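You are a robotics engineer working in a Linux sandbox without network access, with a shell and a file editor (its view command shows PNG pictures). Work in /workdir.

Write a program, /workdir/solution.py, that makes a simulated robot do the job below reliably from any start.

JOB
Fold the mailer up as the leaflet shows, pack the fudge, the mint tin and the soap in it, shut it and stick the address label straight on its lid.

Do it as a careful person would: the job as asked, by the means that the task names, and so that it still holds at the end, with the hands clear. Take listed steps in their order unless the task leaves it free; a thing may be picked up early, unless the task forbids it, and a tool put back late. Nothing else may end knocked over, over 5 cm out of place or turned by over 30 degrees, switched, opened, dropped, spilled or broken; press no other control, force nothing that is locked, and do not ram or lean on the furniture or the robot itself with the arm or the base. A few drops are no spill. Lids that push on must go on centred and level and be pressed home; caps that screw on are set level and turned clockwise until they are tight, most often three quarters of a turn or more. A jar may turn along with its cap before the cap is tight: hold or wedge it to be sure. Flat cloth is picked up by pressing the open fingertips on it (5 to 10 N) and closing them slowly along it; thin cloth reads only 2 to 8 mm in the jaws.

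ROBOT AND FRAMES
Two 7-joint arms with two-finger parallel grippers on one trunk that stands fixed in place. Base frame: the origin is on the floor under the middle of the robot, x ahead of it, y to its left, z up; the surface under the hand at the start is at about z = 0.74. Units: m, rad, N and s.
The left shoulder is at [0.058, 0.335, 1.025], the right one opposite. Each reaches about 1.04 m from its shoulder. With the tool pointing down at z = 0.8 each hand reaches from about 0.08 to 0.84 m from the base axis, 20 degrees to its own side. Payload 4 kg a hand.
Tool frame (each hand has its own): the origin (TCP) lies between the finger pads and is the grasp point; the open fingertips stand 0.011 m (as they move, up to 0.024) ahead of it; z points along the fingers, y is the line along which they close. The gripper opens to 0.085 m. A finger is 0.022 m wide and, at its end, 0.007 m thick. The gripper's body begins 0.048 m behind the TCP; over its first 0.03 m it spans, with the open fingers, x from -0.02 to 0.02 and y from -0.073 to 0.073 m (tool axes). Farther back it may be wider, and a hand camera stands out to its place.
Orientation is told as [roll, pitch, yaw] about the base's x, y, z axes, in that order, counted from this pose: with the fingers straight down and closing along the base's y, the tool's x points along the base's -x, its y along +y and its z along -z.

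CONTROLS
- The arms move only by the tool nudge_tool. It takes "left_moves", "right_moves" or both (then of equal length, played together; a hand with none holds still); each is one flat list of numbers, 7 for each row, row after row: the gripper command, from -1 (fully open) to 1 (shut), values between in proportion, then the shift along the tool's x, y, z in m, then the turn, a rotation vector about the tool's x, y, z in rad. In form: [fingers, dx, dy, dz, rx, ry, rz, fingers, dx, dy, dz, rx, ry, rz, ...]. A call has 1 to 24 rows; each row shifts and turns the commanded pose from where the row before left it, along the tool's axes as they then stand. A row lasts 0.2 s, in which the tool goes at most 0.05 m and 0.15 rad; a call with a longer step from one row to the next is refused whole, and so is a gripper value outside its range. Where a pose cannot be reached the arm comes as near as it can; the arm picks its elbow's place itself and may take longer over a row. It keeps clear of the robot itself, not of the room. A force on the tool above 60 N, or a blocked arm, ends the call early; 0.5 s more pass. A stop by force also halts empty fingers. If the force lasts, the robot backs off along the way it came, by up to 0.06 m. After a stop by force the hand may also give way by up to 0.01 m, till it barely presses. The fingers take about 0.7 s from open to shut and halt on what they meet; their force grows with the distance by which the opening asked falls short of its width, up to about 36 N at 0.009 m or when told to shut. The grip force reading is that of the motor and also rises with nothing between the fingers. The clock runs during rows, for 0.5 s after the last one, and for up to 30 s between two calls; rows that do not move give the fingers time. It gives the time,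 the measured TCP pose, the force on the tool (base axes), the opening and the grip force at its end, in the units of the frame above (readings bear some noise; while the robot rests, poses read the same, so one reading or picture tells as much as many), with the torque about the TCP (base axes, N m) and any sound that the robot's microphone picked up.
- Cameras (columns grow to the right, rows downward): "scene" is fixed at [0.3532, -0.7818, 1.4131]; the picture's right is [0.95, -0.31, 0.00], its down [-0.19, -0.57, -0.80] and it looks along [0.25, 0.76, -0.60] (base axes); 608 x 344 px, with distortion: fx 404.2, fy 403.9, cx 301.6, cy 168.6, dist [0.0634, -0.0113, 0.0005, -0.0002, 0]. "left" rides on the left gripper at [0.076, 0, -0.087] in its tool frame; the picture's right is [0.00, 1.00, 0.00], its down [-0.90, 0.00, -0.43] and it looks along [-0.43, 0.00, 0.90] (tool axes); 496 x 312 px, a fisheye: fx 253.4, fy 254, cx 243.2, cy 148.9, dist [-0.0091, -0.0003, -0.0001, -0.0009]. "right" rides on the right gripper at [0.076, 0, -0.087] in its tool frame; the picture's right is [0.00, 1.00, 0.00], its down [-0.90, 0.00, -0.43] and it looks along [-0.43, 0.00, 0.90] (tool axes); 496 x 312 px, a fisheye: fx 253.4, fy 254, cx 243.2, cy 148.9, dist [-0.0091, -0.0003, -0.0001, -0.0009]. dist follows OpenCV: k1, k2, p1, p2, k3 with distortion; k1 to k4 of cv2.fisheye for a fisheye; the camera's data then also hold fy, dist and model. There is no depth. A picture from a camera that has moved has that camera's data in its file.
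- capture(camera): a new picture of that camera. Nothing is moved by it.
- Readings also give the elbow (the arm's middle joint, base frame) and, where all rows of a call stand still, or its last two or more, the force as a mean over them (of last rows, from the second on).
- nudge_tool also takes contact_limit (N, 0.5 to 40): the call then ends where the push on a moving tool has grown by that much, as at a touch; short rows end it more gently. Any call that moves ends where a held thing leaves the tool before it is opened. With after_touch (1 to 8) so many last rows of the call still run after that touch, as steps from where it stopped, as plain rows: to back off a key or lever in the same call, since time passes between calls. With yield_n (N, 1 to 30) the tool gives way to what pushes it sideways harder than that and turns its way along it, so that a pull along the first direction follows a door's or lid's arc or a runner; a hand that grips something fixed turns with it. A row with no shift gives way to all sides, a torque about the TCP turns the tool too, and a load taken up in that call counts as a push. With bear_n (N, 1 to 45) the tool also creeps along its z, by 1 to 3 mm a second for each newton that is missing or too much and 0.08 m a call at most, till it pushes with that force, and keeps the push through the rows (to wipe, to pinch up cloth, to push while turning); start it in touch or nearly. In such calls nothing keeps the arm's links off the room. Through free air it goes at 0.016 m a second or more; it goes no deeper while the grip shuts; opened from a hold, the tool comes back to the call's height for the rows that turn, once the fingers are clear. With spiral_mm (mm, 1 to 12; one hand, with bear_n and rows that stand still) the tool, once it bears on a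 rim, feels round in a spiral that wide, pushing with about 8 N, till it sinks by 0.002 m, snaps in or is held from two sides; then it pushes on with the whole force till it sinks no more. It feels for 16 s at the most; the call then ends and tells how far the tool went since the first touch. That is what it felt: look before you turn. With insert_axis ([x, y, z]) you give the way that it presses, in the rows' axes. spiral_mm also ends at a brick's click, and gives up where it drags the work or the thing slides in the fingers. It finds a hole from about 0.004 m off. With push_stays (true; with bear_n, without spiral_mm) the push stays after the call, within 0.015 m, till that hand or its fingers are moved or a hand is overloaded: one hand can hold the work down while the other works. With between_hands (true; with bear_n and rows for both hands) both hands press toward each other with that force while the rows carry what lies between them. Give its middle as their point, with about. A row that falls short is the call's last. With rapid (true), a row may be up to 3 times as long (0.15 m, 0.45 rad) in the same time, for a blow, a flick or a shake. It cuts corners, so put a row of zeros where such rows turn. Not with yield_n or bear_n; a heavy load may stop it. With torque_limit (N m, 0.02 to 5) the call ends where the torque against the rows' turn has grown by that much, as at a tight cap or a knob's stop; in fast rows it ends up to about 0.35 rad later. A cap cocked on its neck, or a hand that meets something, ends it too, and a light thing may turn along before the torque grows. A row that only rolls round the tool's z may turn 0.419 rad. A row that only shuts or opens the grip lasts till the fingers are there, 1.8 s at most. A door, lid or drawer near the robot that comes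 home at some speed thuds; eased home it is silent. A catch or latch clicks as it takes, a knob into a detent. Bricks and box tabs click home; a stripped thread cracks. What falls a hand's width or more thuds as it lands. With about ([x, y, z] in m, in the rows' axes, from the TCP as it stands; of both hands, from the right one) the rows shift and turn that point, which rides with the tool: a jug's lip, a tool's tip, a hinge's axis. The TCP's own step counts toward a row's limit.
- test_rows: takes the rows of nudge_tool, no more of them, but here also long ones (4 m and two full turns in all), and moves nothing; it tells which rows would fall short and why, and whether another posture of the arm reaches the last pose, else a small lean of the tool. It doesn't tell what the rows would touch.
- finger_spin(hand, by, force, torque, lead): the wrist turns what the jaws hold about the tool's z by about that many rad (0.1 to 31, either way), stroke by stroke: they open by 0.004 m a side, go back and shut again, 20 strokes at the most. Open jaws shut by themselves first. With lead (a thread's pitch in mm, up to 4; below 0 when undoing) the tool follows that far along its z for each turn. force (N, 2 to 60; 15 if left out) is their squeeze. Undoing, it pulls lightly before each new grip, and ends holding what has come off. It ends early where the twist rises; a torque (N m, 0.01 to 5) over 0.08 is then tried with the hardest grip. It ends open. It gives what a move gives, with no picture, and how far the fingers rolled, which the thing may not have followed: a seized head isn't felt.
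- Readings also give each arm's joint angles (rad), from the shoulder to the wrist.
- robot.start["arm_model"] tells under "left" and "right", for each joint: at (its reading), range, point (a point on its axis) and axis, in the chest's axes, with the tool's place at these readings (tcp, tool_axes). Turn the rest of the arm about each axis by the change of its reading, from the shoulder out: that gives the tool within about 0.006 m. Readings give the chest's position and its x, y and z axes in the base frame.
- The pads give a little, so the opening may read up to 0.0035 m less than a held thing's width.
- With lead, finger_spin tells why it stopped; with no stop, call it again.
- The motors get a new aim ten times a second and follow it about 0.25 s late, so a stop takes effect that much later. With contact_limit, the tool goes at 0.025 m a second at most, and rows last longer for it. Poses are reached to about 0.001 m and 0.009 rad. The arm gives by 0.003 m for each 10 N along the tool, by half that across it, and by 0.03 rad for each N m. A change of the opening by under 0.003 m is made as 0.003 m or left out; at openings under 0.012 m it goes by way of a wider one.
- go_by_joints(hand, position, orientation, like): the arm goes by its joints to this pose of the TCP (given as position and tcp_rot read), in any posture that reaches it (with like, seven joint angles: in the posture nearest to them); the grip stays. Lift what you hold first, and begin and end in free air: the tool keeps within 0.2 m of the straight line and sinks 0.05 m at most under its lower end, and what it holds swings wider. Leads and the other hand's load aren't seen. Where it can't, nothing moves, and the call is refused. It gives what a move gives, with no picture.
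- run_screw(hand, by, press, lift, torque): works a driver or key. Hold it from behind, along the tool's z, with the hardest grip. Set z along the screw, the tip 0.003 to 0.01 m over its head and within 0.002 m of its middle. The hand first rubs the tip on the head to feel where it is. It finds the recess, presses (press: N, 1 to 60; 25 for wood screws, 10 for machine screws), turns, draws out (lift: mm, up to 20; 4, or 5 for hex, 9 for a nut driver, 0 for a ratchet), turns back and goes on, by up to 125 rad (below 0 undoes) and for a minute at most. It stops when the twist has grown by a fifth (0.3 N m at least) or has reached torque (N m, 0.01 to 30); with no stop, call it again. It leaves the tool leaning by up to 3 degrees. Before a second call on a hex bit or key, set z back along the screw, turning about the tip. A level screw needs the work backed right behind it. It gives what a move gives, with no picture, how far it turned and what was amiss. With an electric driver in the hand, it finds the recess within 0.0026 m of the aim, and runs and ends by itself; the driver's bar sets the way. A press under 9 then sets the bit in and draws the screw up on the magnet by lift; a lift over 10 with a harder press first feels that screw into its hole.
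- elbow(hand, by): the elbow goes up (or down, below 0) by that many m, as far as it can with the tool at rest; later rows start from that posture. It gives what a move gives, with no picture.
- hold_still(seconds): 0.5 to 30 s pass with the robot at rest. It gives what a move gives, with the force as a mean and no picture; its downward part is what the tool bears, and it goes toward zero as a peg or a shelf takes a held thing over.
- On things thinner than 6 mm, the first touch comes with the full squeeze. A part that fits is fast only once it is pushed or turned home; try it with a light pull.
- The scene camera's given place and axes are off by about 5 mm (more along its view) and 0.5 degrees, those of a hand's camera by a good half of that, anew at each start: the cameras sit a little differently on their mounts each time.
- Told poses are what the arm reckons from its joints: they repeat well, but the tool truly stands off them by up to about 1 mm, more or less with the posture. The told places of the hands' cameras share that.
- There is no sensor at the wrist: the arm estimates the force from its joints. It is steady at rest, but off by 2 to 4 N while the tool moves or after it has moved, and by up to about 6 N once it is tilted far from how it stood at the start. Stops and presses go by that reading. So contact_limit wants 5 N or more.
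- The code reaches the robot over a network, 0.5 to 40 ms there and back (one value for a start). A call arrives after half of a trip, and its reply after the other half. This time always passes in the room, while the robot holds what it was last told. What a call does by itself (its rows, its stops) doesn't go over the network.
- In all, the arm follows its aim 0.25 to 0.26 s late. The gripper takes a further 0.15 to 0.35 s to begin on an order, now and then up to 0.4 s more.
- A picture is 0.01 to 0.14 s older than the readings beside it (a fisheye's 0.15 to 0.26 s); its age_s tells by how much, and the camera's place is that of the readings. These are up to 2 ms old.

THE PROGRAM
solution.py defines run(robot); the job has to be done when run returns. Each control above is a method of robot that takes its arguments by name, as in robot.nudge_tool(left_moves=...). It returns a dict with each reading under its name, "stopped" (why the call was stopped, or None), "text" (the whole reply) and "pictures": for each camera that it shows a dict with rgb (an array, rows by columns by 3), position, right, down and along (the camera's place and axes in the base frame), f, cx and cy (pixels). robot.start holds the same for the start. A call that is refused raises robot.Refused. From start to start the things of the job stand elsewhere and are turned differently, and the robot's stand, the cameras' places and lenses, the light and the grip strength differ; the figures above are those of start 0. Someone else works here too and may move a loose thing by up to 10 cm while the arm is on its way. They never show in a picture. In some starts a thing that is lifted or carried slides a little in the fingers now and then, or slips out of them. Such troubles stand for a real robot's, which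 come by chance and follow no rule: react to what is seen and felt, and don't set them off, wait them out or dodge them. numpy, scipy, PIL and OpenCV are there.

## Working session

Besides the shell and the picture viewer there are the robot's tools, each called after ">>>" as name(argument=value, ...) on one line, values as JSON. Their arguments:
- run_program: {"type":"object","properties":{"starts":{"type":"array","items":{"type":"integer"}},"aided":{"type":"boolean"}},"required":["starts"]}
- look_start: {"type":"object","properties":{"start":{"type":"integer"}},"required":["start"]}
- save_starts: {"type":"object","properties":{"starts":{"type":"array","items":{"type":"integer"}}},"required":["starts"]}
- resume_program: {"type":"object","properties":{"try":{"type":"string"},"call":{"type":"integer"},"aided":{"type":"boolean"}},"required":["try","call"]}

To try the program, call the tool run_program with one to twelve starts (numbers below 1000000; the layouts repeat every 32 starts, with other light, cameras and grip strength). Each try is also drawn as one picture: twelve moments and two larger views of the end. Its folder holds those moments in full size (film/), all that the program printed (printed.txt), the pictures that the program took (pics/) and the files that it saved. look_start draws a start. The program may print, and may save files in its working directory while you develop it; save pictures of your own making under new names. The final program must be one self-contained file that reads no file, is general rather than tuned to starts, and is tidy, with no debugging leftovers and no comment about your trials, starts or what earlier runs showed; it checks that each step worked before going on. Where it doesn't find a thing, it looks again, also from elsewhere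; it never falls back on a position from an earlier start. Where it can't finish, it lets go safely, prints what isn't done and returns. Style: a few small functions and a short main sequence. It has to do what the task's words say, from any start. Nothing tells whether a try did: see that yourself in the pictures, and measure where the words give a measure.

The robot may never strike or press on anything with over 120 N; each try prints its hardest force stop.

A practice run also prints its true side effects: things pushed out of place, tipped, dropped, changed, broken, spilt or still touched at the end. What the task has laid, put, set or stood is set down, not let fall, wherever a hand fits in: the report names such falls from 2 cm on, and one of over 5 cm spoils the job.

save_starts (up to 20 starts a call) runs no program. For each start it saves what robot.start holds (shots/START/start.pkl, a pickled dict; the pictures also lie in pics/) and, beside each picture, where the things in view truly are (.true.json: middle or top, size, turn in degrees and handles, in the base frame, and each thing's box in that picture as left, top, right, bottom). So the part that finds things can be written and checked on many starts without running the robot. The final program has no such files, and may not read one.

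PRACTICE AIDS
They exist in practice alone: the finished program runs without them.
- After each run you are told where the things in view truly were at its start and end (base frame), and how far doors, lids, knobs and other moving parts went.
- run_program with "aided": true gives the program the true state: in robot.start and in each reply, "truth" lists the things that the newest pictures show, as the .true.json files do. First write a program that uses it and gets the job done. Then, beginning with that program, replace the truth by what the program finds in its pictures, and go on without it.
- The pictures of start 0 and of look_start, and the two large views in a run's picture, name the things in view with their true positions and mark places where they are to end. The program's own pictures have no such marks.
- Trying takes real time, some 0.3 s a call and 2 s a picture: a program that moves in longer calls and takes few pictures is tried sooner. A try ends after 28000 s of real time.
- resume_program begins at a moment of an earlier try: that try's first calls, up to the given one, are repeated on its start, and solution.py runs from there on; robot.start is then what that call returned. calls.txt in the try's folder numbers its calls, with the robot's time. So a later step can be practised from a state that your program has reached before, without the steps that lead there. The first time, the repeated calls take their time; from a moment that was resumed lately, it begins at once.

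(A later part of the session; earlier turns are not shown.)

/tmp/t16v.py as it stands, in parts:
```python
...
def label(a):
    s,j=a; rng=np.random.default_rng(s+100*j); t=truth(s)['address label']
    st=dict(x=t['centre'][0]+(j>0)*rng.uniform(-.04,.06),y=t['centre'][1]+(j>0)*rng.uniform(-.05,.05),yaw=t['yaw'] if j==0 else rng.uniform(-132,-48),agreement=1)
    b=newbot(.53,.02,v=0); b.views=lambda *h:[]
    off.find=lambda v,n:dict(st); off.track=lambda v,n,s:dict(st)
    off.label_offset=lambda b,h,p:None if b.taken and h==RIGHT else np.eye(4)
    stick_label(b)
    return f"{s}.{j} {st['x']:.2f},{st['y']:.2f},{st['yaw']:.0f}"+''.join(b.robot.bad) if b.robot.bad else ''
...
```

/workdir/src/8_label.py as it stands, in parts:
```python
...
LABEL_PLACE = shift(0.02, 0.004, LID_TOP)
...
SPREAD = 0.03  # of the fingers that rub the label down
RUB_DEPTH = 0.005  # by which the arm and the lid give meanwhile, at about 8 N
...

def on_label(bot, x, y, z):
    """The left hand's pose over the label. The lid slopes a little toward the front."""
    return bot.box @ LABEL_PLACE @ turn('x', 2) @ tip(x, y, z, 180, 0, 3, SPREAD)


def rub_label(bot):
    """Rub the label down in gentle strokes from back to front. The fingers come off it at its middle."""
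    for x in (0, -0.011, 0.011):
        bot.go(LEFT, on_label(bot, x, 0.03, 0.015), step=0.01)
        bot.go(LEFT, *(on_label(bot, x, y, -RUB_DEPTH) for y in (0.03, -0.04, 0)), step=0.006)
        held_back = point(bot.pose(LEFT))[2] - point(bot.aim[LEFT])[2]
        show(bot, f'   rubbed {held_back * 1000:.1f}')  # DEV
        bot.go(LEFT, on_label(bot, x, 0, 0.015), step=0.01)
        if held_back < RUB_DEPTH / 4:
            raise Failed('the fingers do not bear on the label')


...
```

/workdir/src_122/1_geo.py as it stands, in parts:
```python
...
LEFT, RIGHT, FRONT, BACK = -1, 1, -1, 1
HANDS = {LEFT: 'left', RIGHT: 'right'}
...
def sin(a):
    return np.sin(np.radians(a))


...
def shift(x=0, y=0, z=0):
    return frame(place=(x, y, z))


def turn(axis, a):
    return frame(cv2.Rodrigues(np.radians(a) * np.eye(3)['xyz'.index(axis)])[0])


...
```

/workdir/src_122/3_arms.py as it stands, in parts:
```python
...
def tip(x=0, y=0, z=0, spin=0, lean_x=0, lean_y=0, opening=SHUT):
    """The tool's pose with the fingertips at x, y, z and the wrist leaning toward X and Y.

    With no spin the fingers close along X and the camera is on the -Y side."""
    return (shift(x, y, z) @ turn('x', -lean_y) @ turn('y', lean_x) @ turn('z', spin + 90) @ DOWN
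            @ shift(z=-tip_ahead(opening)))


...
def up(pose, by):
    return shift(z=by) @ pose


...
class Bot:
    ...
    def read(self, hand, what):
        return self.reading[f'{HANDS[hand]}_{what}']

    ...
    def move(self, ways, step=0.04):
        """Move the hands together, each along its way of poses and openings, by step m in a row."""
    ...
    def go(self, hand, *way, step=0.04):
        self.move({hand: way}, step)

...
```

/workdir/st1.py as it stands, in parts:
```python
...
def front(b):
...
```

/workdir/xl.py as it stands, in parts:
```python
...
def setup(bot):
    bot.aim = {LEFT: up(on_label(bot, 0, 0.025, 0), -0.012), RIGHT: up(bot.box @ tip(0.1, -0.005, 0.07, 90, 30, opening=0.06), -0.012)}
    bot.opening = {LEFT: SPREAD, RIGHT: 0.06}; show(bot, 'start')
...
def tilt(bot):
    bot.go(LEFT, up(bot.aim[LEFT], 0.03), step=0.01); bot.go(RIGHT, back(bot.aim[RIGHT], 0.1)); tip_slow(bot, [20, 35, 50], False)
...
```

```bash
cd /workdir && cat src/3_arms.py && cat hook.py && ls runs | tail -30 && tail -28 runs/136_start449/calls.txt | cut -c1-150 && tail -22 runs/136_start448/calls.txt | cut -c1-150
```

```text
# ---------------------------------------------------------------- moving

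OPEN, SHUT = 0.085, 0.0
DOWN = turn('y', 180)
SHOULDER = np.array([0.058, 0.335, 1.025])
POSTURE = [-0.3, 0.4, -0.7, 1.3, 0.3, 1.6, 2.6]


def tip_ahead(opening):
    """How far the fingertips stand ahead of the TCP."""
    return np.sqrt(0.0575 ** 2 - (opening / 2 - 0.0057) ** 2) - 0.033


def tip(x=0, y=0, z=0, spin=0, lean_x=0, lean_y=0, opening=SHUT):
    """The tool's pose with the fingertips at x, y, z and the wrist leaning toward X and Y.

    With no spin the fingers close along X and the camera is on the -Y side."""
    return (shift(x, y, z) @ turn('x', -lean_y) @ turn('y', lean_x) @ turn('z', spin + 90) @ DOWN
            @ shift(z=-tip_ahead(opening)))


def back(pose, by):
    return pose @ shift(z=-by)


def up(pose, by):
    return shift(z=by) @ pose


def spun(pose, by):
    return frame((turn('z', by) @ pose)[:3, :3], point(pose))


def spin_of(hand, pose):
    """The pose's spin, within the range of this hand's wrist."""
    return -hand * wrap(-hand * np.degrees(np.arctan2(-pose[1, 0] - pose[0, 1], pose[1, 1] - pose[0, 0])), -70)


def path(hand, start, goal, step):
    """Poses from start to goal, at most step m apart, that spin the wrist the way round that it can go."""
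    by = spin_of(hand, goal) - spin_of(hand, start)
    if abs(by) > 100:
        halfway = spun(blend(start, spun(goal, -by), 0.5), by / 2)
        return path(hand, start, halfway, step) + path(hand, halfway, goal, step)
    length, angle = norm(point(goal) - point(start)), norm(twist(start, goal))
    count = int(np.ceil(max(1, length / step, angle / min(0.145, 8 * step))))
    return [blend(start, goal, (i + 1) / count) for i in range(count)]


def stretch(hand, pose):
    """How far the wrist is from the shoulder at this pose."""
    return norm(point(pose, z=-0.3095) - SHOULDER * [1, -hand, 1])


def leaning(hand, pose):
    """The pose with the wrist leaning toward the shoulder, about the fingertips, as far as the reach needs."""
    pivot = point(pose, z=0.022)
    out = (pivot - SHOULDER * [1, -hand, 1]) * [1, 1, 0]
    tilt = np.cross(out, [0, 0, 1]) / norm(out) * max(stretch(hand, pose) - 0.69, 0) / 0.32
    return frame(cv2.Rodrigues(tilt)[0], pivot) @ shift(*-pivot) @ pose


def overview(hand, x=0.3):
    return on_table(0.43, 0.03) @ tip(hand * x, 0, 0.46, lean_y=-5)


class Bot:
    """The robot, with what it was last told and what it knows of the mailer."""

    def __init__(self, robot):
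        self.robot, self.reading, self.heard = robot, robot.start, ''
        self.aim = {hand: self.pose(hand) for hand in HANDS}
        self.opening = dict.fromkeys(HANDS, OPEN)
        self.mounts, self.mailer = {}, {}
        self.taken = {}  # for a hand that carries something, the pose at which it took it
        self.edge = self.end = self.feeder = None  # x of the table's near edge, y of its left end and of the feeder's
        self.flat_place = self.far_place = self.place = self.packing_place = None  # where the mailer is worked on

    @property
    def box(self):
        return on_table(self.mailer['x'], self.mailer['y'], self.mailer['yaw'])

    def note(self, reading):
        self.reading = reading
        self.heard += ' '.join(re.findall(r'heard:.*', reading['text']))

    def read(self, hand, what):
        return self.reading[f'{HANDS[hand]}_{what}']

    def pose(self, hand):
        rotation = Rotation.from_euler('xyz', self.read(hand, 'tcp_rot')).as_matrix()
        return frame(rotation, self.read(hand, 'position')) @ DOWN

    def rows(self, hand, way, step):
        """Cut a way of poses and openings into (opening, pose) rows."""
        rows = [(self.opening[hand], self.aim[hand])]
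        for goal in way:
            opening, last = rows[-1]
            rows += [(goal, last)] if np.isscalar(goal) else [(opening, pose) for pose in path(hand, last, goal, step)]
        return rows[1:]

    def play(self, rows):
        """Send as many rows as a call takes. Returns how many are done."""
        count, moves = min(24, max(map(len, rows.values()))), {}
        for hand, own in rows.items():
            moves[HANDS[hand] + '_moves'] = numbers = []
            for i in range(count):
                self.opening[hand], goal = own[i] if i < len(own) else (self.opening[hand], self.aim[hand])
                row = np.round([*point(inv(self.aim[hand]) @ goal), *twist(self.aim[hand], goal)], 4)
                numbers += [float(1 - 2 * self.opening[hand] / OPEN), *row.tolist()]
                self.aim[hand] = self.aim[hand] @ frame(cv2.Rodrigues(row[3:])[0], row[:3])
        self.note(self.robot.nudge_tool(**moves))
        text, stopped = self.reading['text'], self.reading['stopped']
        for hand in HANDS:
            if stopped or f'{HANDS[hand]} hand out of reach' in text:
                self.aim[hand] = self.pose(hand)
        if any(float(by) > 0.015 for by in re.findall(r'short by ([\d.]+) m', text)):
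            raise Failed('a pose is out of reach')
        if stopped and 'left the tool' not in stopped:
            raise Blocked(stopped)
        if stopped and self.taken:
            self.taken = {}
            raise Slipped(stopped)
        return int((re.findall(r'stopped in row (\d+)', text) or [count])[0]) - 1 if stopped else count

    def move(self, ways, step=0.04):
        """Move the hands together, each along its way of poses and openings, by step m in a row."""
        todo = {hand: self.rows(hand, way, step) for hand, way in ways.items()}
        ends = {hand: todo.get(hand, [(self.opening[hand], self.aim[hand])])[-1:] for hand in HANDS}
        while todo:
            done = self.play(todo)
            todo = {hand: rows[done:] for hand, rows in todo.items() if rows[done:]}
            if self.reading['stopped']:  # that slackens a hand that only holds, too
                todo = {**ends, **todo}
            for hand, rows in todo.items():
                opening, goal = rows[0]
                todo[hand] = [(opening, pose) for pose in path(hand, self.aim[hand], goal, 1.05 * step)] + rows[1:]

    def go(self, hand, *way, step=0.04):
        self.move({hand: way}, step)

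    def wait(self, seconds):
        self.note(self.robot.hold_still(seconds=seconds))

    def views(self, *hands):
        """Pictures from hands that rest in free air, where their aims can be put right, too."""
        self.wait(0.5)
        self.aim.update({hand: blend(self.aim[hand], self.pose(hand), 0.4) for hand in hands or HANDS})
        return [View(hand, self.robot.capture(camera=HANDS[hand])['pictures'][HANDS[hand]], self.mounts)
                for hand in hands or HANDS]

    def home(self, hand):
        """Go high over the table, with the elbow out and the wrist's whole turn ahead."""
        if np.abs(np.subtract(self.read(hand, 'joint angles'), POSTURE))[[0, 2, 6]].max() < 1.4:
            return self.go(hand, overview(hand))
        angles = Rotation.from_matrix((overview(hand) @ DOWN)[:3, :3]).as_euler('xyz')
        self.reading = self.robot.go_by_joints(hand=HANDS[hand], position=point(overview(hand)).tolist(),
                                               orientation=angles.tolist(), like=POSTURE)
        self.wait(0.5)
        self.aim[hand] = self.pose(hand)

    def perch(self, hand):
        """Where a hand waits beside the mailer, with its camera on it."""
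        return on_table(self.mailer['x'], self.mailer['y']) @ tip(hand * 0.25, -0.02, 0.25, 0, hand * 28)

    def park(self, *hands):
        self.move({hand: [self.perch(hand)] for hand in hands or HANDS})

    def look(self, *creases, hands=tuple(HANDS)):
        """Measure where the mailer is, and the angles of these creases."""
        for height in (0, 0.08):
            self.move({hand: [up(self.perch(hand), height)] for hand in hands})
            views = self.views(*hands)
            state = track(views, 'mailer', self.mailer, creases)
            if state['agreement'] < 0.92:
                again = [track(views, 'mailer', s, creases) for s in (state, find(views, 'mailer', self.mailer)) if s]
                state = best([state, *again], 0.7)
            if state:
                self.mailer = state
                return views
        raise Failed('the mailer is not seen')


# ======================================================== DEV
import sys, time, pickle, traceback
np.set_printoptions(precision=1, suppress=True, linewidth=200)
LOG = open('log.txt', 'w'); MOV = open('moves.txt', 'w'); SHOTS = []; TR = {}; SEEN = {}; CALLS = [0]
def short(v):
    if isinstance(v, dict): return '{' + ' '.join(f'{k}:{short(x)}' for k, x in v.items()) + '}'
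    return f'{v:.4g}' if isinstance(v, float) else str(v)
def log(*a):
    for f in (LOG, MOV): print(*map(short, a), file=f, flush=True)
KEY = {'front wall': ('wall', -1), 'back wall': ('wall', 1), 'lid': ('lid',), 'tuck flap': ('flap',)}
for _s, _n in HANDS.items():
    KEY.update({f'{_n} front ear': ('ear', _s, -1), f'{_n} back ear': ('ear', _s, 1), f'{_n} outer wall': ('outer', _s), f'{_n} wall top': ('top', _s), f'{_n} inner wall': ('inner', _s), f'{_n} lid wing': ('wing', _s)})
def nm(k): return {('wall', -1): 'F', ('wall', 1): 'B', ('lid',): 'Lid', ('flap',): 'T'}.get(k) or 'L R'[k[1] + 1] + ('f b'[k[2] + 1] if len(k) > 2 else '') + k[0][0]
class Spy:
    def __init__(s, robot): s.r = robot; s.start = robot.start; s.Refused = robot.Refused; s.told = {}; s.t = 0
    def __getattr__(s, name):
        def call(**k):
            r = getattr(s.r, name)(**k); CALLS[0] += 1; s.t = r.get('time_s', s.t)
            T = {t['name']: t for t in r.get('truth', [])}; TR.update(T)
            if name != 'capture': SEEN.clear()
            SEEN.update(T)
            f = sys._getframe(1); w = []
            while f and len(w) < 2:
                if f.f_code.co_name not in ('play', 'move', 'go', 'wait', 'views', '<lambda>', 'look2'): w.append(f'{f.f_code.co_name}:{f.f_lineno}')
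                f = f.f_back
            if name == 'capture':
                SHOTS.append(dict(r['pictures'][k['camera']], truth=r.get('truth'), cam=k['camera'], t=s.t, call=CALLS[0], where=w[0])); return r
            o = f"{CALLS[0]} {'<'.join(w)} t{s.t:.0f}"
            for h, n in HANDS.items():
                if n + '_moves' in k or k.get('hand') == n:
                    o += f" {n[0]}:e" + ','.join(f'{v:.0f}' for v in (r[n + '_position'] - point(BOT.aim[h])) * 1000) + ' F' + ','.join(f'{v:.0f}' for v in r[n + '_ft_force']) + f" w{r[n + '_opening'] * 1000:.0f} g{r[n + '_grip_force']:.0f}"
                    o += ' J' + ','.join(f'{v:.1f}' for v in r[n + '_joint angles'])
            if 'mailer' in T:
                m = T['mailer']; v = (*m['centre'][:2], m['yaw'], m['tilt'])
                if v != s.told.get('m'): o += f' | {v}'; s.told['m'] = v
            for n, t in T.items():
                if 'now' in t and abs(t['now'] - s.told.get(n, 0)) > (0.05 if 'roll_in' in w[0] else 0.9): o += f" {nm(KEY[n[7:]])}={t['now']:.{int('roll_in' in w[0])}f}"; s.told[n] = t['now']
            print(o, file=MOV, flush=True)
            for l in r['text'].split('\n'):
                if not l.startswith(('time_s', 'left_', 'right_', 'chest', 'left joints allow', 'right joints allow')): log(f'   >> {CALLS[0]}', w[0], l[:200])
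            return r
        return call
_look = Bot.look
def look2(s, *creases, **k):
    try: return _look(s, *creases, **k)
    finally:
        m = s.mailer; o = f"  look {CALLS[0]} t{s.robot.t:.0f} ({m['x'] * 1000:.0f},{m['y'] * 1000:.0f},{wrap(m['yaw']):.1f}) q{m['agreement']:.2f}"
        if 'mailer' in SEEN: t = SEEN['mailer']; o += f" err {(m['x'] - t['centre'][0]) * 1000:.1f},{(m['y'] - t['centre'][1]) * 1000:.1f},{wrap(m['yaw'] - t['yaw']):.1f}"
        true = {KEY[n[7:]]: t['now'] for n, t in SEEN.items() if 'now' in t}
        log(o, *[f"{nm(c)}={m.get(c, 0):.0f}" + (f'/{true[c]:.0f}' if c in true else '') for c in creases])
        for p in SHOTS[-len(k.get('hands', HANDS)):]: p.update(state=dict(m), creases=creases)
Bot.look = look2
_init = Bot.__init__
def init2(s, robot):
    global BOT
    BOT = s; _init(s, Spy(robot))
    if RESUME: s.__dict__.update(min(map(pickle.loads, RESUME), key=lambda d: sum(norm(d['aim'][h] - s.aim[h]) * 0.05 + norm(point(d['aim'][h] - s.aim[h])) for h in HANDS))); CALLS[0] = s.calls
Bot.__init__ = init2
def mark(name):
    BOT.calls = CALLS[0]; log(f'== {name} call {CALLS[0]} t{BOT.robot.t:.0f}')
    pickle.dump({k: v for k, v in BOT.__dict__.items() if k not in ('robot', 'reading')}, open(f'state{CALLS[0]}.pkl', 'wb'))
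_run = run
def run(robot):
    t0 = time.time()
    try: _run(robot)
    except Exception: log('EXC', *[f'{f.name}:{f.lineno}' for f in traceback.extract_tb(sys.exc_info()[2])], repr(sys.exc_info()[1]))
    finally: mark('end'); pickle.dump((SHOTS, BOT.mounts), open('shots2.pkl', 'wb')); log('real', time.time() - t0)
135_start444
135_start445
135_start446
135_start447
136_start448
136_start449
136_start450
136_start451
136_start452
136_start453
136_start454
136_start455
136_start463
136_start466
136_start467
136_start470
137_start431
138_start431
139_start431
140_start431
141_start431
142_start431
143_start431
144_start431
145_start431
146_start431
147_start431
148_start431
149_start431
150_start431
531 940.5 s nudge_tool
532 942.4 s nudge_tool
533 946.6 s nudge_tool
534 953.5 s nudge_tool
535 957.8 s nudge_tool
536 959.8 s nudge_tool
537 961.6 s nudge_tool
538 966.8 s nudge_tool
539 967.6 s nudge_tool
540 969.0 s nudge_tool
541 974.1 s nudge_tool
542 975.0 s nudge_tool
543 976.3 s nudge_tool
544 981.4 s nudge_tool
545 982.3 s nudge_tool
546 983.2 s nudge_tool
547 984.5 s nudge_tool
548 987.9 s nudge_tool
549 988.9 s hold_still
550 988.9 s capture
551 990.8 s nudge_tool
552 991.9 s nudge_tool
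553 998.0 s nudge_tool
554 1000.3 s nudge_tool
555 1001.4 s nudge_tool
556 1003.2 s nudge_tool
557 1008.5 s nudge_tool
558 1011.5 s nudge_tool
597 1018.3 s nudge_tool
598 1023.4 s nudge_tool
599 1025.1 s nudge_tool
600 1026.4 s nudge_tool
601 1031.5 s nudge_tool
602 1032.4 s nudge_tool
603 1033.7 s nudge_tool
604 1038.8 s nudge_tool
605 1039.8 s nudge_tool
606 1040.8 s nudge_tool
607 1042.1 s nudge_tool
608 1045.4 s nudge_tool
609 1046.4 s hold_still
610 1046.4 s capture
611 1047.6 s nudge_tool
612 1048.7 s nudge_tool
613 1054.0 s nudge_tool
614 1056.2 s nudge_tool
615 1057.3 s nudge_tool
616 1058.4 s nudge_tool
617 1063.7 s nudge_tool
618 1066.6 s nudge_tool
```

```bash
cd /workdir && cat src/7_shut.py src/9_main.py src/6_pack.py
```

```text
# ---------------------------------------------------------------- shutting the lid

LID, FLAP, WINGS = ('lid',), ('flap',), [('wing', side) for side in HANDS]
LID_HINGE, LID_TOP = shift(0, 0.059, 0.07025), 0.0715


def fold_flap(bot):
    """Pinch the flap from the left and roll it forward."""
    def at(a):
        return box @ LID_HINGE @ shift(z=0.1147) @ turn('x', a) @ tip(-0.05, 0, 0.026, 90, -68)

    box, now = bot.box, bot.mailer.get(FLAP, 0)
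    clear = box @ tip(-0.24, 0, 0.24, 90, -30)
    bot.go(LEFT, 0.04, clear, back(at(now), 0.08), back(at(now), 0.08), at(now))
    bot.go(LEFT, SHUT)
    bot.go(LEFT, *map(at, np.linspace(now, 105, 15)[1:]))
    bot.wait(SET)
    bot.go(LEFT, *map(at, range(96, 71, -8)))
    bot.go(LEFT, 0.04)
    bot.go(LEFT, back(at(72), 0.12), back(at(0), 0.12), clear)
    bot.mailer[FLAP] = 62
    bot.look(LID, FLAP, hands=[LEFT])
    return bot.mailer[FLAP] > 50


def fold_wing(bot, side):
    """Sweep one of the lid's wings forward and in."""
    def at(a):
        x, y = 0.087 + 0.045 * cos(a) + 0.009 * sin(a), 0.059 - 0.045 * sin(a) + 0.011 * cos(a)
        heading = turn('z', -side * np.interp(a, [0, 150], [-5, 40]))
        return box @ shift(side * x, y, 0.125) @ heading @ tip(lean_x=side * 60)

    box = bot.box
    bot.go(side, SHUT, back(at(-30), 0.08))
    bot.go(side, at(-30), *map(at, range(-30, 171, 10)))
    bot.wait(SET)
    bot.go(side, *map(at, range(130, 69, -20)), back(at(70), 0.1))
    bot.mailer['wing', side] = 90
    bot.look(LID, ('wing', side), hands=[side])
    return bot.mailer['wing', side] > 80


def clamp_front(bot):
    """Hold the mailer by its front wall, with the left hand."""
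    pose = bot.box @ tip(-0.04, -0.059, 0.035, 90, -25)
    bot.go(LEFT, 0.03, back(pose, 0.12), back(pose, 0.06), back(pose, 0.06), pose)
    bot.go(LEFT, SHUT)
    bot.go(LEFT, up(pose, -0.004), step=0.005)


@contextlib.contextmanager
def rim_held(bot):
    """Meanwhile the right hand holds the mailer down by the top of its right wall."""
    clear, rim_top = bot.box @ tip(0.24, -0.03, 0.2, 90, 10), bot.box @ tip(0.1, -0.005, 0.07, 90, 30, opening=0.06)
    bot.go(RIGHT, 0.06, clear, back(rim_top, 0.055), up(rim_top, 0.01))
    bot.go(RIGHT, up(rim_top, -0.012), step=0.005)
    yield
    bot.go(RIGHT, back(rim_top, 0.1), clear)


def shut_lid(bot):
    """Keep the flap tucked in between the open fingers while they swing the lid down, then press it home."""
    def on_flap(a):
        _, y, z = point(LID_HINGE @ shift(z=0.1147) @ turn('x', a), 0, CARD / 2, 0.04)
        return box @ tip(-0.015, y + gap / 2 + 0.0075 * (a < 90), z, 90, opening=gap)

    def astride(a):
        lid, slope = min(a, 45), min(a, 45) + 38
        r = (gap - CARD / 2 * (sin(slope) + 1 / cos(lid))) / (cos(slope) + sin(slope) * sin(lid) / cos(lid))
        _, y, z = point(turn('x', lid) @ shift(z=0.1147) @ turn('x', 128), 0, CARD / 2, r)
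        return box @ LID_HINGE @ turn('x', a - lid) @ tip(-0.015, y + gap / 2, z, 90, opening=gap)

    def on_lid(a, opening=0.072):
        _, y, z = point(LID_HINGE @ turn('x', a), 0, CARD / 2, 0.058)
        return box @ tip(-0.015, y, z, 90, 0, np.interp(a, [70, 78], [-25, 0]), opening) @ shift(y=opening / 2)

    box, gap = bot.box, 0.045
    bot.go(LEFT, gap, up(bot.perch(LEFT), 0.03), up(on_flap(60), 0.04))
    with rim_held(bot):
        bot.go(LEFT, *map(on_flap, range(60, 101, 10)), astride(10))
        bot.go(LEFT, *map(astride, np.linspace(13, 70, 20)), step=0.01)
        for a, opening in np.linspace((70, gap), (78, 0.072), 7)[1:]:
            bot.go(LEFT, opening, on_lid(a, opening))
        bot.go(LEFT, *map(on_lid, range(80, 91, 2)), up(on_lid(90), -0.01), step=0.005)
        bot.wait(SET)
        bot.go(LEFT, up(on_lid(90), 0.1))
    bot.mailer.update({LID: 90, FLAP: 90})
    bot.look(LID)
    return bot.mailer[LID] > 84


def shut_mailer(bot):
    clamp(bot, RIGHT)
    bot.look(LID, hands=[LEFT])
    until(fold_flap, bot)
    until(fold_wing, bot, LEFT)
    let_go(bot, RIGHT)
    bot.look(LID, FLAP, *WINGS)
    clamp_front(bot)
    bot.look(LID, hands=[RIGHT])
    until(fold_wing, bot, RIGHT)
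    let_go(bot, LEFT)
    bot.look(LID, FLAP, *WINGS)
    mark('wings')  # DEV
    until(shut_lid, bot, tries=1)


# ---------------------------------------------------------------- the job

def withdraw(bot):
    """Put back what a hand still carries, let go of the mailer and take the hands clear."""
    for hand in HANDS:
        with contextlib.suppress(Failed, bot.robot.Refused):
            if hand in bot.taken:
                pose = bot.taken.pop(hand)
                bot.go(hand, up(bot.aim[hand], 0.08), up(pose, 0.1), pose, step=0.02)
                bot.go(hand, bot.opening[hand] + 0.025)
            if point(bot.aim[hand])[2] < TABLE + 0.23:
                let_go(bot, hand)
                bot.go(hand, shift(y=-hand * 0.1) @ bot.aim[hand])
            bot.go(hand, overview(hand))


def run(robot):
    bot = Bot(robot)
    steps = [lay_out, fold_tray, pack_goods, shut_mailer, label_mailer]
    steps = globals().get('STEPS', lambda: steps)()  # DEV
    try:
        while steps:
            steps[0](bot)
            mark(steps[0].__name__)  # DEV
            del steps[0]
    except (Failed, robot.Refused) as why:
        log('FAILED', *[f'{f.name}:{f.lineno}' for f in traceback.extract_tb(sys.exc_info()[2])], why)  # DEV
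        print(f'Stopped: {why}. Not done:', ', '.join(step.__name__.replace('_', ' ') for step in steps))
    withdraw(bot)


# ---------------------------------------------------------------- packing

SLOTS = {'mint tin': shift(0, 0.007, CARD), 'soap': shift(0, 0.007, CARD + GOODS_HEIGHT),
         'fudge': shift(0, 0.004, CARD + 2 * GOODS_HEIGHT + 0.0047) @ turn('x', 10) @ turn('z', 90)}


def check_held(bot, name):
    """See that the left hand still holds the good."""
    top = bot.aim[LEFT] @ inv(GRIPS[name]) @ shift(z=GOODS_HEIGHT)
    view, = bot.views(LEFT)
    seen = view.sample(view.mask(name), np.array([point(top, 0.3 * y, y) for y in np.linspace(-0.03, 0.03, 30)]))
    log('   in hand', name, seen.mean(), point(top) * 1000, [(t['centre'], t['tilt']) for n, t in TR.items() if name in n])  # DEV
    if seen.mean() < 0.2 and bot.read(LEFT, 'grip_force') < 1:
        bot.taken = {}
        raise Slipped(f'the {name} is not in the hand')


def pack(bot, name):
    """Lay one of the goods on the stack in the mailer: the hand has no room to put them side by side."""
    make_room(bot, list(SLOTS)[list(SLOTS).index(name):], name)
    beside = bot.box @ shift(-0.27, -0.03, 0.019) @ turn('z', 90 * (name == 'fudge')) @ GRIPS[name]
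    with contextlib.suppress(Slipped):
        if not pick(bot, name, grip):
            return False
        bot.go(LEFT, beside, up(beside, 0.075), step=0.025)
        bot.look(hands=[RIGHT])
        check_held(bot, name)
        goal = SLOTS[name] @ GRIPS[name]
        over = [bot.box @ shift(0, -0.2 * z, z) @ goal for z in (0.1 - point(SLOTS[name])[2], 0.015)]
        bot.go(LEFT, *over, step=0.02)
        set_down(bot, bot.box @ goal, GOODS[name][1] + 0.007)
    bot.go(LEFT, back(bot.aim[LEFT], 0.12))
    seen = GRID[from_above(bot.views(LEFT), name, point(SLOTS[name])[2] + GOODS_HEIGHT)]
    bot.go(LEFT, up(beside, 0.13))
    inside = abs((seen - point(bot.box)[:2]) @ bot.box[:2, :2]) < [0.09, 0.06]
    log('   inside', inside.all(1).sum(), len(seen))  # DEV
    return inside.all(1).sum() > 60


def pack_goods(bot):
    for name in SLOTS:
        until(pack, bot, name, tries=8)
```

```bash
cd /workdir && cat > eany <<'EOF'
#!/bin/sh
cd /workdir; cat > x1.py <<F
SQ = 0.092
def STEPS():
    def one(bot):
        m = {t['name']: t for t in bot.reading['truth']}['mailer']; log(m['centre'], m['yaw'])
        bot.mailer = dict(x=m['centre'][0], y=m['centre'][1], yaw=m['yaw']); setup(bot)
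        $1
        tilt(bot)
    return [one]
def withdraw(bot): bot.move({h: [shift(y=-h * 0.25) @ up(bot.aim[h], 0.1) @ turn('y', 0)] for h in HANDS})
F
./mk2 xl.py x1.py
EOF
chmod +x eany; ./eany "brief(bot, 'before'); loosen(bot)"
```

```text
1423 lines
```

>>> resume_program(try="136_start449", call=536, aided=true)

```text
start 449: the program ran to its end; ended at 996 s after 24 calls; force stops 0; side effects: none; picture: runs/151_start449/film.png
truly, at the start (base frame, m): mailer middle [0.562, 0.082, 0.741], turned -173.0 degrees; fudge middle [0.675, 0.444, 0.748], turned -35.0 degrees; mailer inside top [0.563, 0.078, 0.743], turned -173.0 degrees; mint tin middle [0.505, 0.554, 0.748], turned -167.0 degrees; soap middle [0.436, 0.397, 0.748], turned -156.0 degrees; address label middle [0.431, -0.327, 0.816], turned -65.0 degrees; mailer right inner wall middle [0.356, 0.058, 0.741], turned to -0.0 degrees (shut 90.0, open 0.0); mailer right wall top middle [0.393, 0.062, 0.741], turned to -0.0 degrees (shut 90.0, open 0.0); mailer right outer wall middle [0.43, 0.066, 0.741], turned to -0.0 degrees (shut 90.0, open 0.0); mailer right back ear middle [0.453, -0.024, 0.741], turned to 0.0 degrees (shut 90.0, open 0.0); mailer right front ear middle [0.431, 0.159, 0.741], turned to -0.0 degrees (shut 90.0, open 0.0); mailer right lid wing middle [0.472, -0.116, 0.741], turned to 0.0 degrees (shut 90.0, open 0.0); mailer back wall middle [0.573, -0.011, 0.741], turned to -0.0 degrees (shut 90.0, open 0.0); mailer front wall middle [0.552, 0.174, 0.741], turned to 0.0 degrees (shut 90.0, open 0.0); mailer lid middle [0.584, -0.103, 0.741], turned to -0.0 degrees (shut 90.0, open 0.0); mailer left front ear middle [0.672, 0.187, 0.741], turned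 to -0.0 degrees (shut 90.0, open 0.0)
truly, at the end (base frame, m): address label middle [0.532, 0.005, 0.81], turned -90.0 degrees; label feeder middle [0.452, -0.34, 0.777], turned -65.0 degrees; mailer left wall top middle [0.533, 0.12, 0.811], turned to 89.5 degrees (shut 90.0, open 0.0); mailer right wall top middle [0.532, -0.071, 0.811], turned to 90.3 degrees (shut 90.0, open 0.0); mailer left outer wall middle [0.533, 0.123, 0.776], turned to 89.6 degrees (shut 90.0, open 0.0); mailer right outer wall middle [0.532, -0.074, 0.776], turned to 89.6 degrees (shut 90.0, open 0.0); mailer left inner wall middle [0.533, 0.116, 0.777], turned to 89.9 degrees (shut 90.0, open 0.0); mailer left lid wing middle [0.534, 0.112, 0.783], turned to 89.2 degrees (shut 90.0, open 0.0); mailer right inner wall middle [0.532, -0.067, 0.777], turned to 89.1 degrees (shut 90.0, open 0.0)
truly, parts that move: mailer right inner wall turns from 90 (shut) to 0 (open) degrees: -0 at the start, -0 to 154.6 on the way, 89.1 at the end; mailer right wall top turns from 90 (shut) to 0 (open) degrees: -0 at the start, -0 to 94 on the way, 90.3 at the end; mailer right outer wall turns from 90 (shut) to 0 (open) degrees: -0 at the start, -0 to 90.5 on the way, 89.6 at the end; mailer right back ear turns from 90 (shut) to 0 (open) degrees: 0 at the start, -6.4 to 152.4 on the way, 89.5 at the end; mailer right front ear turns from 90 (shut) to 0 (open) degrees: -0 at the start, -5.4 to 156.5 on the way, 89.5 at the end; mailer right lid wing turns from 90 (shut) to 0 (open) degrees: 0 at the start, 0 to 156.7 on the way, 92.7 at the end; mailer back wall turns from 90 (shut) to 0 (open) degrees: -0 at the start, -0 to 144.1 on the way, 90.8 at the end; mailer front wall turns from 90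 (shut) to 0 (open) degrees: 0 at the start, -0.1 to 143.9 on the way, 89.4 at the end
```

```bash
cd /workdir && ./l3 170
```

```text
[0.533, 0.022, 0.741] -91
start l [ 0.9 24.8 -0.4] w31 F[-4.9, 3.4, 15.0] r [80.2 -9.  -2.3] w53 F[-0.8, -5.4, 18.8] [([0.533, 0.003, 0.81], -91.0, 2)] [([0.533, 0.021, 0.808], 91.5)]
before: tip 1,25,-1.2 F-5,3,15 label X-2 Y0 yaw-91 t2 z8-12
loosened: tip 0,24,-1.0 F-0,1,5 label X-1 Y0 yaw-91 t2 z8-12
20 [('mailer', [0.544, 0.022, 0.761], 18, [0.74, 0.782]), ('address label', [0.565, 0.002, 0.826], 15, [0.811, 0.84])]
35 [('mailer', [0.551, 0.022, 0.774], 33, [0.74, 0.809]), ('address label', [0.588, 0.002, 0.831], 31)]
50 [('mailer', [0.562, 0.022, 0.785], 48, [0.74, 0.83]), ('address label', [0.612, 0.002, 0.831], 45)]
let go l [-220.2   -4.7   69.1] w50 F[-0.2, 0.3, -1.9] r [181.3  -3.6  68.4] w49 F[0.2, -0.2, 0.2] [([0.532, 0.005, 0.81], -90.0, 2)] []
real 114.8
```

```bash
cd /workdir && python3 - <<'EOF'
p='src/8_label.py'; s=open(p).read()
a=s.index('def on_label'); b=s.index('        bot.go(LEFT, on_label(bot, x, 0.03, 0.015)')
s=s[:a]+'''def on_label(bot, x, y, z, lean=3):
    """The left hand's pose over the label. The lid slopes a little toward the front."""
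    return bot.box @ LABEL_PLACE @ turn('x', 2) @ tip(x, y, z, 180, 0, lean, SPREAD)


def rub_label(bot):
    """Rock the fingers free of any glue, then rub the label down in gentle strokes that end at its middle."""
    for lean in (3, 8, 14, 20, 10, 3):
        bot.go(LEFT, on_label(bot, 0, 0.025, 0.009 * sin(lean) - RUB_DEPTH, lean), step=0.006)
    for x in (0, -0.011, 0.011, -0.005, 0.005, 0):
'''+s[b:]
open(p,'w').write(s)
EOF
sed -n 72,96p src/8_label.py; ./eany "brief(bot, 'before'); rub_label(bot); brief(bot, 'rubbed')"
```

```text
                return aim
            aim = place @ inv(place @ offset) @ aim
        bot.park(LEFT)
        bot.go(RIGHT, *way[::-1], up(way[0], 0.04), step=0.01)
    raise Slipped('the label is not in the hand')


def on_label(bot, x, y, z, lean=3):
    """The left hand's pose over the label. The lid slopes a little toward the front."""
    return bot.box @ LABEL_PLACE @ turn('x', 2) @ tip(x, y, z, 180, 0, lean, SPREAD)


def rub_label(bot):
    """Rock the fingers free of any glue, then rub the label down in gentle strokes that end at its middle."""
    for lean in (3, 8, 14, 20, 10, 3):
        bot.go(LEFT, on_label(bot, 0, 0.025, 0.009 * sin(lean) - RUB_DEPTH, lean), step=0.006)
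    for x in (0, -0.011, 0.011, -0.005, 0.005, 0):
        bot.go(LEFT, on_label(bot, x, 0.03, 0.015), step=0.01)
        bot.go(LEFT, *(on_label(bot, x, y, -RUB_DEPTH) for y in (0.03, -0.04, 0)), step=0.006)
        held_back = point(bot.pose(LEFT))[2] - point(bot.aim[LEFT])[2]
        show(bot, f'   rubbed {held_back * 1000:.1f}')  # DEV
        bot.go(LEFT, on_label(bot, x, 0, 0.015), step=0.01)
        if held_back < RUB_DEPTH / 4:
            raise Failed('the fingers do not bear on the label')

1425 lines
```

>>> resume_program(try="136_start448", call=596, aided=true)

```text
start 448: the program ran to its end; ended at 1100 s after 42 calls; force stops 0; side effects: none; picture: runs/152_start448/film.png
truly, at the start (base frame, m): mailer middle [0.63, -0.033, 0.741], turned 138.0 degrees; fudge middle [0.671, 0.251, 0.748], turned -102.0 degrees; mailer inside top [0.627, -0.036, 0.743], turned 138.0 degrees; mint tin middle [0.567, 0.365, 0.748], turned -136.0 degrees; soap middle [0.501, 0.246, 0.748], turned 88.0 degrees; address label middle [0.684, -0.423, 0.816], turned -108.0 degrees; mailer lid middle [0.504, -0.17, 0.741], turned to -0.0 degrees (shut 90.0, open 0.0); mailer tuck flap middle [0.445, -0.235, 0.741], turned to -0.0 degrees (shut 90.0, open 0.0); mailer back wall middle [0.566, -0.102, 0.741], turned to -0.0 degrees (shut 90.0, open 0.0); mailer left lid wing middle [0.587, -0.246, 0.741], turned to 0.0 degrees (shut 90.0, open 0.0); mailer right lid wing middle [0.421, -0.094, 0.741], turned to 0.0 degrees (shut 90.0, open 0.0); mailer left back ear middle [0.657, -0.183, 0.741], turned to 0.0 degrees (shut 90.0, open 0.0); mailer right back ear middle [0.478, -0.019, 0.741], turned to 0.0 degrees (shut 90.0, open 0.0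); mailer right inner wall middle [0.476, 0.108, 0.741], turned to 0.0 degrees (shut 90.0, open 0.0); mailer left outer wall middle [0.728, -0.123, 0.741], turned to -0.0 degrees (shut 90.0, open 0.0); mailer right wall top middle [0.504, 0.083, 0.741], turned to 0.0 degrees (shut 90.0, open 0.0)
truly, at the end (base frame, m): address label middle [0.526, 0.005, 0.81], turned -89.0 degrees; label feeder middle [0.716, -0.433, 0.777], turned -108.0 degrees; mailer right wall top middle [0.533, -0.072, 0.81], turned to 90.7 degrees (shut 90.0, open 0.0); mailer left wall top middle [0.533, 0.118, 0.811], turned to 89.1 degrees (shut 90.0, open 0.0); mailer right outer wall middle [0.533, -0.075, 0.776], turned to 89.6 degrees (shut 90.0, open 0.0); mailer left outer wall middle [0.533, 0.122, 0.776], turned to 89.6 degrees (shut 90.0, open 0.0); mailer right inner wall middle [0.533, -0.068, 0.776], turned to 88.7 degrees (shut 90.0, open 0.0); mailer left inner wall middle [0.533, 0.115, 0.777], turned to 90.3 degrees (shut 90.0, open 0.0); mailer right lid wing middle [0.534, -0.063, 0.783], turned to 91.1 degrees (shut 90.0, open 0.0); mailer left lid wing middle [0.535, 0.11, 0.783], turned to 89.2 degrees (shut 90.0, open 0.0)
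truly, parts that move: mailer lid turns from 90 (shut) to 0 (open) degrees: -0 at the start, -3.4 to 91.5 on the way, 91.5 at the end; mailer tuck flap turns from 90 (shut) to 0 (open) degrees: -0 at the start, -0 to 126.4 on the way, 88.1 at the end; mailer back wall turns from 90 (shut) to 0 (open) degrees: -0 at the start, -0 to 143.1 on the way, 90.8 at the end; mailer left lid wing turns from 90 (shut) to 0 (open) degrees: 0 at the start, 0 to 160.7 on the way, 89.2 at the end; mailer right lid wing turns from 90 (shut) to 0 (open) degrees: 0 at the start, 0 to 154 on the way, 91.1 at the end; mailer left back ear turns from 90 (shut) to 0 (open) degrees: 0 at the start, -17.7 to 150.9 on the way, 89.5 at the end; mailer right back ear turns from 90 (shut) to 0 (open) degrees: 0 at the start, -0.9 to 152.1 on the way, 89.5 at the end; mailer right inner wall turns from 90 (shut) to 0 (open) degrees: 0 at the start, -0.1 to 154.6 on the way, 88.7 at the end
```

```bash
cd /workdir && ./l3 190
```

```text
[0.534, 0.023, 0.741] -90
start l [ 3.2 26.7 -0.8] w30 F[-4.0, 0.8, 15.6] [([0.536, 0.002, 0.81], -90.0, 2)] [([0.535, 0.023, 0.808], 91.5)]
before: tip 3,27,-1.7 F-4,1,16 label X1 Y1 yaw-90 t2 z8-12
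   rubbed 3.4 l [ 1.4 -2.  -1.7] w29 F[-6.7, -0.2, 7.8] [([0.527, 0.005, 0.81], -89.0, 0)] [([0.535, 0.023, 0.808], 91.5)]
   rubbed 3.6 l [-9.1 -2.5 -1.5] w29 F[-6.2, -0.2, 9.1] [([0.527, 0.005, 0.81], -89.0, 1)] [([0.535, 0.023, 0.808], 91.5)]
   rubbed 3.5 l [12.9 -2.3 -1.6] w29 F[-6.0, 1.6, 8.2] [([0.527, 0.005, 0.81], -89.0, 2)] [([0.535, 0.023, 0.808], 91.5)]
   rubbed 3.5 l [-3.5 -1.9 -1.6] w29 F[-7.7, -1.5, 8.7] [([0.527, 0.005, 0.81], -89.0, 2)] [([0.535, 0.023, 0.808], 91.5)]
   rubbed 3.4 l [ 7.2 -2.  -1.7] w29 F[-8.2, -1.6, 7.6] [([0.527, 0.005, 0.81], -89.0, 2)] [([0.535, 0.023, 0.808], 91.5)]
   rubbed 3.6 l [ 2.2 -2.6 -1.5] w29 F[-7.0, -1.9, 6.5] [([0.527, 0.005, 0.81], -89.0, 2)] [([0.535, 0.023, 0.808], 91.5)]
rubbed: tip -0,0,15.1 F-3,0,0 label X-2 Y-8 yaw-89 t2 z7-12
20 [('mailer', [0.543, 0.023, 0.762], 19, [0.741, 0.783]), ('address label', [0.559, 0.005, 0.829], 17)]
35 [('mailer', [0.55, 0.023, 0.775], 35, [0.741, 0.81]), ('address label', [0.583, 0.005, 0.836], 32)]
50 [('mailer', [0.561, 0.023, 0.787], 50), ('address label', [0.608, 0.005, 0.836], 48)]
let go l [-219.5   -4.4   68.7] w50 F[-1.6, -1.1, 0.8] r [179.5  -4.2  68.7] w50 F[-3.3, 0.3, 2.4] [([0.526, 0.005, 0.81], -89.0, 2)] []
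real 300.6
```

```bash
cd /workdir && ./eany "brief(bot, 'before'); loosen(bot); trace(bot, [(0,30,15),(0,30,-5),(0,20,-5),(0,10,-5),(0,0,-5),(0,-10,-5),(0,-20,-5),(0,-30,-5),(0,-40,-5),(0,0,-5),(0,0,15)]); return"
```

```text
1425 lines
```

>>> resume_program(try="136_start448", call=596, aided=true)

```text
start 448: the program ran to its end; ended at 1017 s after 0 calls; force stops 0; side effects: post label is still touched; post box lid is still touched; post box right side is still touched; post box right roll is still touched; picture: runs/153_start448/film.png
truly, at the start (base frame, m): mailer middle [0.63, -0.033, 0.741], turned 138.0 degrees; fudge middle [0.671, 0.251, 0.748], turned -102.0 degrees; mailer inside top [0.627, -0.036, 0.743], turned 138.0 degrees; mint tin middle [0.567, 0.365, 0.748], turned -136.0 degrees; soap middle [0.501, 0.246, 0.748], turned 88.0 degrees; address label middle [0.684, -0.423, 0.816], turned -108.0 degrees; mailer lid middle [0.504, -0.17, 0.741], turned to -0.0 degrees (shut 90.0, open 0.0); mailer tuck flap middle [0.445, -0.235, 0.741], turned to -0.0 degrees (shut 90.0, open 0.0); mailer back wall middle [0.566, -0.102, 0.741], turned to -0.0 degrees (shut 90.0, open 0.0); mailer left lid wing middle [0.587, -0.246, 0.741], turned to 0.0 degrees (shut 90.0, open 0.0); mailer right lid wing middle [0.421, -0.094, 0.741], turned to 0.0 degrees (shut 90.0, open 0.0); mailer left back ear middle [0.657, -0.183, 0.741], turned to 0.0 degrees (shut 90.0, open 0.0); mailer right back ear middle [0.478, -0.019, 0.741], turned to 0.0 degrees (shut 90.0, open 0.0); mailer right inner wall middle [0.476, 0.108, 0.741], turned to 0.0 degrees (shut 90.0, open 0.0); mailer left outer wall middle [0.728, -0.123,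 0.741], turned to -0.0 degrees (shut 90.0, open 0.0); mailer right wall top middle [0.504, 0.083, 0.741], turned to 0.0 degrees (shut 90.0, open 0.0)
truly, at the end (base frame, m): mailer middle [0.534, 0.023, 0.741], turned -90.0 degrees; address label middle [0.536, 0.002, 0.81], turned -90.0 degrees; mailer right wall top middle [0.534, -0.071, 0.81], turned to 90.9 degrees (shut 90.0, open 0.0); mailer lid middle [0.535, 0.023, 0.808], turned to 91.5 degrees (shut 90.0, open 0.0); mailer right lid wing middle [0.535, -0.064, 0.782], turned to 91.1 degrees (shut 90.0, open 0.0); mailer right outer wall middle [0.534, -0.075, 0.776], turned to 90.3 degrees (shut 90.0, open 0.0); mailer right inner wall middle [0.534, -0.068, 0.776], turned to 88.5 degrees (shut 90.0, open 0.0); mailer back wall middle [0.592, 0.023, 0.776], turned to 90.8 degrees (shut 90.0, open 0.0); mailer front wall middle [0.475, 0.023, 0.776], turned to 89.4 degrees (shut 90.0, open 0.0); mailer left wall top middle [0.534, 0.118, 0.811], turned to 89.3 degrees (shut 90.0, open 0.0); mailer left lid wing middle [0.536, 0.11, 0.782], turned to 89.2 degrees (shut 90.0, open 0.0); mailer left inner wall middle [0.534, 0.114, 0.777], turned to 90.1 degrees (shut 90.0, open 0.0); mailer left outer wall middle [0.534, 0.121, 0.776], turned to 89.6 degrees (shut 90.0, open 0.0); label feeder middle [0.716, -0.433, 0.777], turned -108.0 degrees; mailer leaflet middle [0.997, -0.03, 0.873], turned -82.0 degrees
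truly, parts that move: mailer lid turns from 90 (shut) to 0 (open) degrees: -0 at the start, -0 to 91.5 on the way, 91.5 at the end; mailer tuck flap turns from 90 (shut) to 0 (open) degrees: -0 at the start, -0 to -0 on the way, -0 at the end; mailer back wall turns from 90 (shut) to 0 (open) degrees: -0 at the start, -0 to 90.8 on the way, 90.8 at the end; mailer left lid wing turns from 90 (shut) to 0 (open) degrees: 0 at the start, 0 to 89.2 on the way, 89.2 at the end; mailer right lid wing turns from 90 (shut) to 0 (open) degrees: 0 at the start, 0 to 91.1 on the way, 91.1 at the end; mailer left back ear turns from 90 (shut) to 0 (open) degrees: 0 at the start, 0 to 0 on the way, 0 at the end; mailer right back ear turns from 90 (shut) to 0 (open) degrees: 0 at the start, 0 to 0 on the way, 0 at the end; mailer right inner wall turns from 90 (shut) to 0 (open) degrees: 0 at the start, 0 to 88.5 on the way, 88.5 at the end
```

```bash
cd /workdir && ./l3 190
```

```text
EXC run:1423 run:1260 one:1350 KeyError('mailer')
real 0.001324
```

```bash
cd /workdir && sed -e 's/x=0.5345, y=0.0232, yaw=-91.4/x=0.534, y=0.023, yaw=-90.3/' e431 > e448 && chmod +x e448 && ./e448 "brief(bot, 'before'); loosen(bot); trace(bot, [(0,30,15),(0,30,-5),(0,20,-5),(0,10,-5),(0,0,-5),(0,-10,-5),(0,-20,-5),(0,-30,-5),(0,-40,-5),(0,0,-5),(0,0,15)]); return"
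```

```text
1424 lines
```

>>> resume_program(try="136_start448", call=596, aided=true)

```text
start 448: the program ran to its end; ended at 1039 s after 19 calls; force stops 0; side effects: none; picture: runs/154_start448/film.png
truly, at the start (base frame, m): mailer middle [0.63, -0.033, 0.741], turned 138.0 degrees; fudge middle [0.671, 0.251, 0.748], turned -102.0 degrees; mailer inside top [0.627, -0.036, 0.743], turned 138.0 degrees; mint tin middle [0.567, 0.365, 0.748], turned -136.0 degrees; soap middle [0.501, 0.246, 0.748], turned 88.0 degrees; address label middle [0.684, -0.423, 0.816], turned -108.0 degrees; mailer lid middle [0.504, -0.17, 0.741], turned to -0.0 degrees (shut 90.0, open 0.0); mailer tuck flap middle [0.445, -0.235, 0.741], turned to -0.0 degrees (shut 90.0, open 0.0); mailer back wall middle [0.566, -0.102, 0.741], turned to -0.0 degrees (shut 90.0, open 0.0); mailer left lid wing middle [0.587, -0.246, 0.741], turned to 0.0 degrees (shut 90.0, open 0.0); mailer right lid wing middle [0.421, -0.094, 0.741], turned to 0.0 degrees (shut 90.0, open 0.0); mailer left back ear middle [0.657, -0.183, 0.741], turned to 0.0 degrees (shut 90.0, open 0.0); mailer right back ear middle [0.478, -0.019, 0.741], turned to 0.0 degrees (shut 90.0, open 0.0); mailer right inner wall middle [0.476, 0.108, 0.741], turned to 0.0 degrees (shut 90.0, open 0.0); mailer left outer wall middle [0.728, -0.123, 0.741], turned to -0.0 degrees (shut 90.0, open 0.0); mailer right wall top middle [0.504, 0.083, 0.741], turned to 0.0 degrees (shut 90.0, open 0.0)
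truly, at the end (base frame, m): address label middle [0.527, 0.006, 0.81], turned -90.0 degrees; mailer left wall top middle [0.534, 0.118, 0.811], turned to 89.3 degrees (shut 90.0, open 0.0); mailer left outer wall middle [0.534, 0.122, 0.776], turned to 89.6 degrees (shut 90.0, open 0.0); mailer left lid wing middle [0.536, 0.11, 0.782], turned to 89.2 degrees (shut 90.0, open 0.0); mailer left inner wall middle [0.534, 0.114, 0.777], turned to 90.1 degrees (shut 90.0, open 0.0); label feeder middle [0.716, -0.433, 0.777], turned -108.0 degrees; mailer lid middle [0.535, 0.023, 0.808], turned to 91.5 degrees (shut 90.0, open 0.0); mailer right wall top middle [0.534, -0.072, 0.81], turned to 90.8 degrees (shut 90.0, open 0.0); mailer back wall middle [0.593, 0.023, 0.776], turned to 90.8 degrees (shut 90.0, open 0.0); mailer front wall middle [0.475, 0.023, 0.776], turned to 89.4 degrees (shut 90.0, open 0.0); mailer right outer wall middle [0.534, -0.076, 0.776], turned to 89.6 degrees (shut 90.0, open 0.0); mailer right inner wall middle [0.534, -0.068, 0.776], turned to 88.6 degrees (shut 90.0, open 0.0); mailer right lid wing middle [0.535, -0.064, 0.782], turned to 91.1 degrees (shut 90.0, open 0.0)
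truly, parts that move: mailer lid turns from 90 (shut) to 0 (open) degrees: -0 at the start, -0 to 91.5 on the way, 91.5 at the end; mailer tuck flap turns from 90 (shut) to 0 (open) degrees: -0 at the start, -0 to -0 on the way, -0 at the end; mailer back wall turns from 90 (shut) to 0 (open) degrees: -0 at the start, -0 to 91.1 on the way, 90.8 at the end; mailer left lid wing turns from 90 (shut) to 0 (open) degrees: 0 at the start, 0 to 89.2 on the way, 89.2 at the end; mailer right lid wing turns from 90 (shut) to 0 (open) degrees: 0 at the start, 0 to 91.1 on the way, 91.1 at the end; mailer left back ear turns from 90 (shut) to 0 (open) degrees: 0 at the start, 0 to 0 on the way, 0 at the end; mailer right back ear turns from 90 (shut) to 0 (open) degrees: 0 at the start, 0 to 0 on the way, 0 at the end; mailer right inner wall turns from 90 (shut) to 0 (open) degrees: 0 at the start, 0 to 88.6 on the way, 88.6 at the end
```

```bash
cd /workdir && ./l3 190
```

```text
start l [ 3.  26.8 -0.8] w30 F[-4.0, 0.8, 15.6] [([0.536, 0.002, 0.81], -90.0, 2)] [([0.535, 0.023, 0.808], 91.5)]
before: tip 3,27,-1.7 F-4,1,16 label X1 Y1 yaw-90 t2 z8-12
loosened: tip 1,25,-1.4 F-1,-1,5 label X-2 Y0 yaw-90 t2 z8-12
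0 30 15: tip -1,30,14.8 F-3,-0,0 label X-1 Y7 yaw-88 t13 z2-25
0 30 -5: tip 1,30,-1.5 F-3,-0,7 label X-2 Y4 yaw-90 t2 z8-12
0 20 -5: tip 0,23,-1.5 F1,-1,8 label X-3 Y-1 yaw-90 t2 z8-12
0 10 -5: tip -0,14,-1.7 F0,1,6 label X-3 Y-8 yaw-90 t2 z7-12
0 0 -5: tip -0,3,-1.4 F2,0,7 label X-3 Y-8 yaw-90 t2 z7-12
0 -10 -5: tip -0,-7,-1.6 F0,-0,7 label X-3 Y-8 yaw-90 t2 z7-12
0 -20 -5: tip 0,-16,-1.8 F2,1,4 label X-3 Y-8 yaw-90 t2 z7-12
0 -30 -5: tip 1,-27,-1.8 F-1,-2,5 label X-3 Y-8 yaw-90 t2 z7-12
0 -40 -5: tip 1,-36,-1.7 F0,-1,4 label X-3 Y-8 yaw-90 t2 z7-12
0 0 -5: tip 2,-2,-1.5 F-6,-1,7 label X-3 Y-8 yaw-90 t0 z10-11
0 0 15: tip 0,0,15.4 F-3,-0,1 label X-3 Y-8 yaw-90 t2 z7-12
real 86.25
```

```bash
cd /workdir; ./e448 "brief(bot, 'before'); rock(bot, [(0,25,-5,a) for a in (3,12,20,3,-10,-20,-8,3)]); trace(bot, [(0,30,15),(0,30,-5),(0,10,-5),(0,-40,-5),(0,0,-5),(0,0,15)]); return"
```

```text
1424 lines
```

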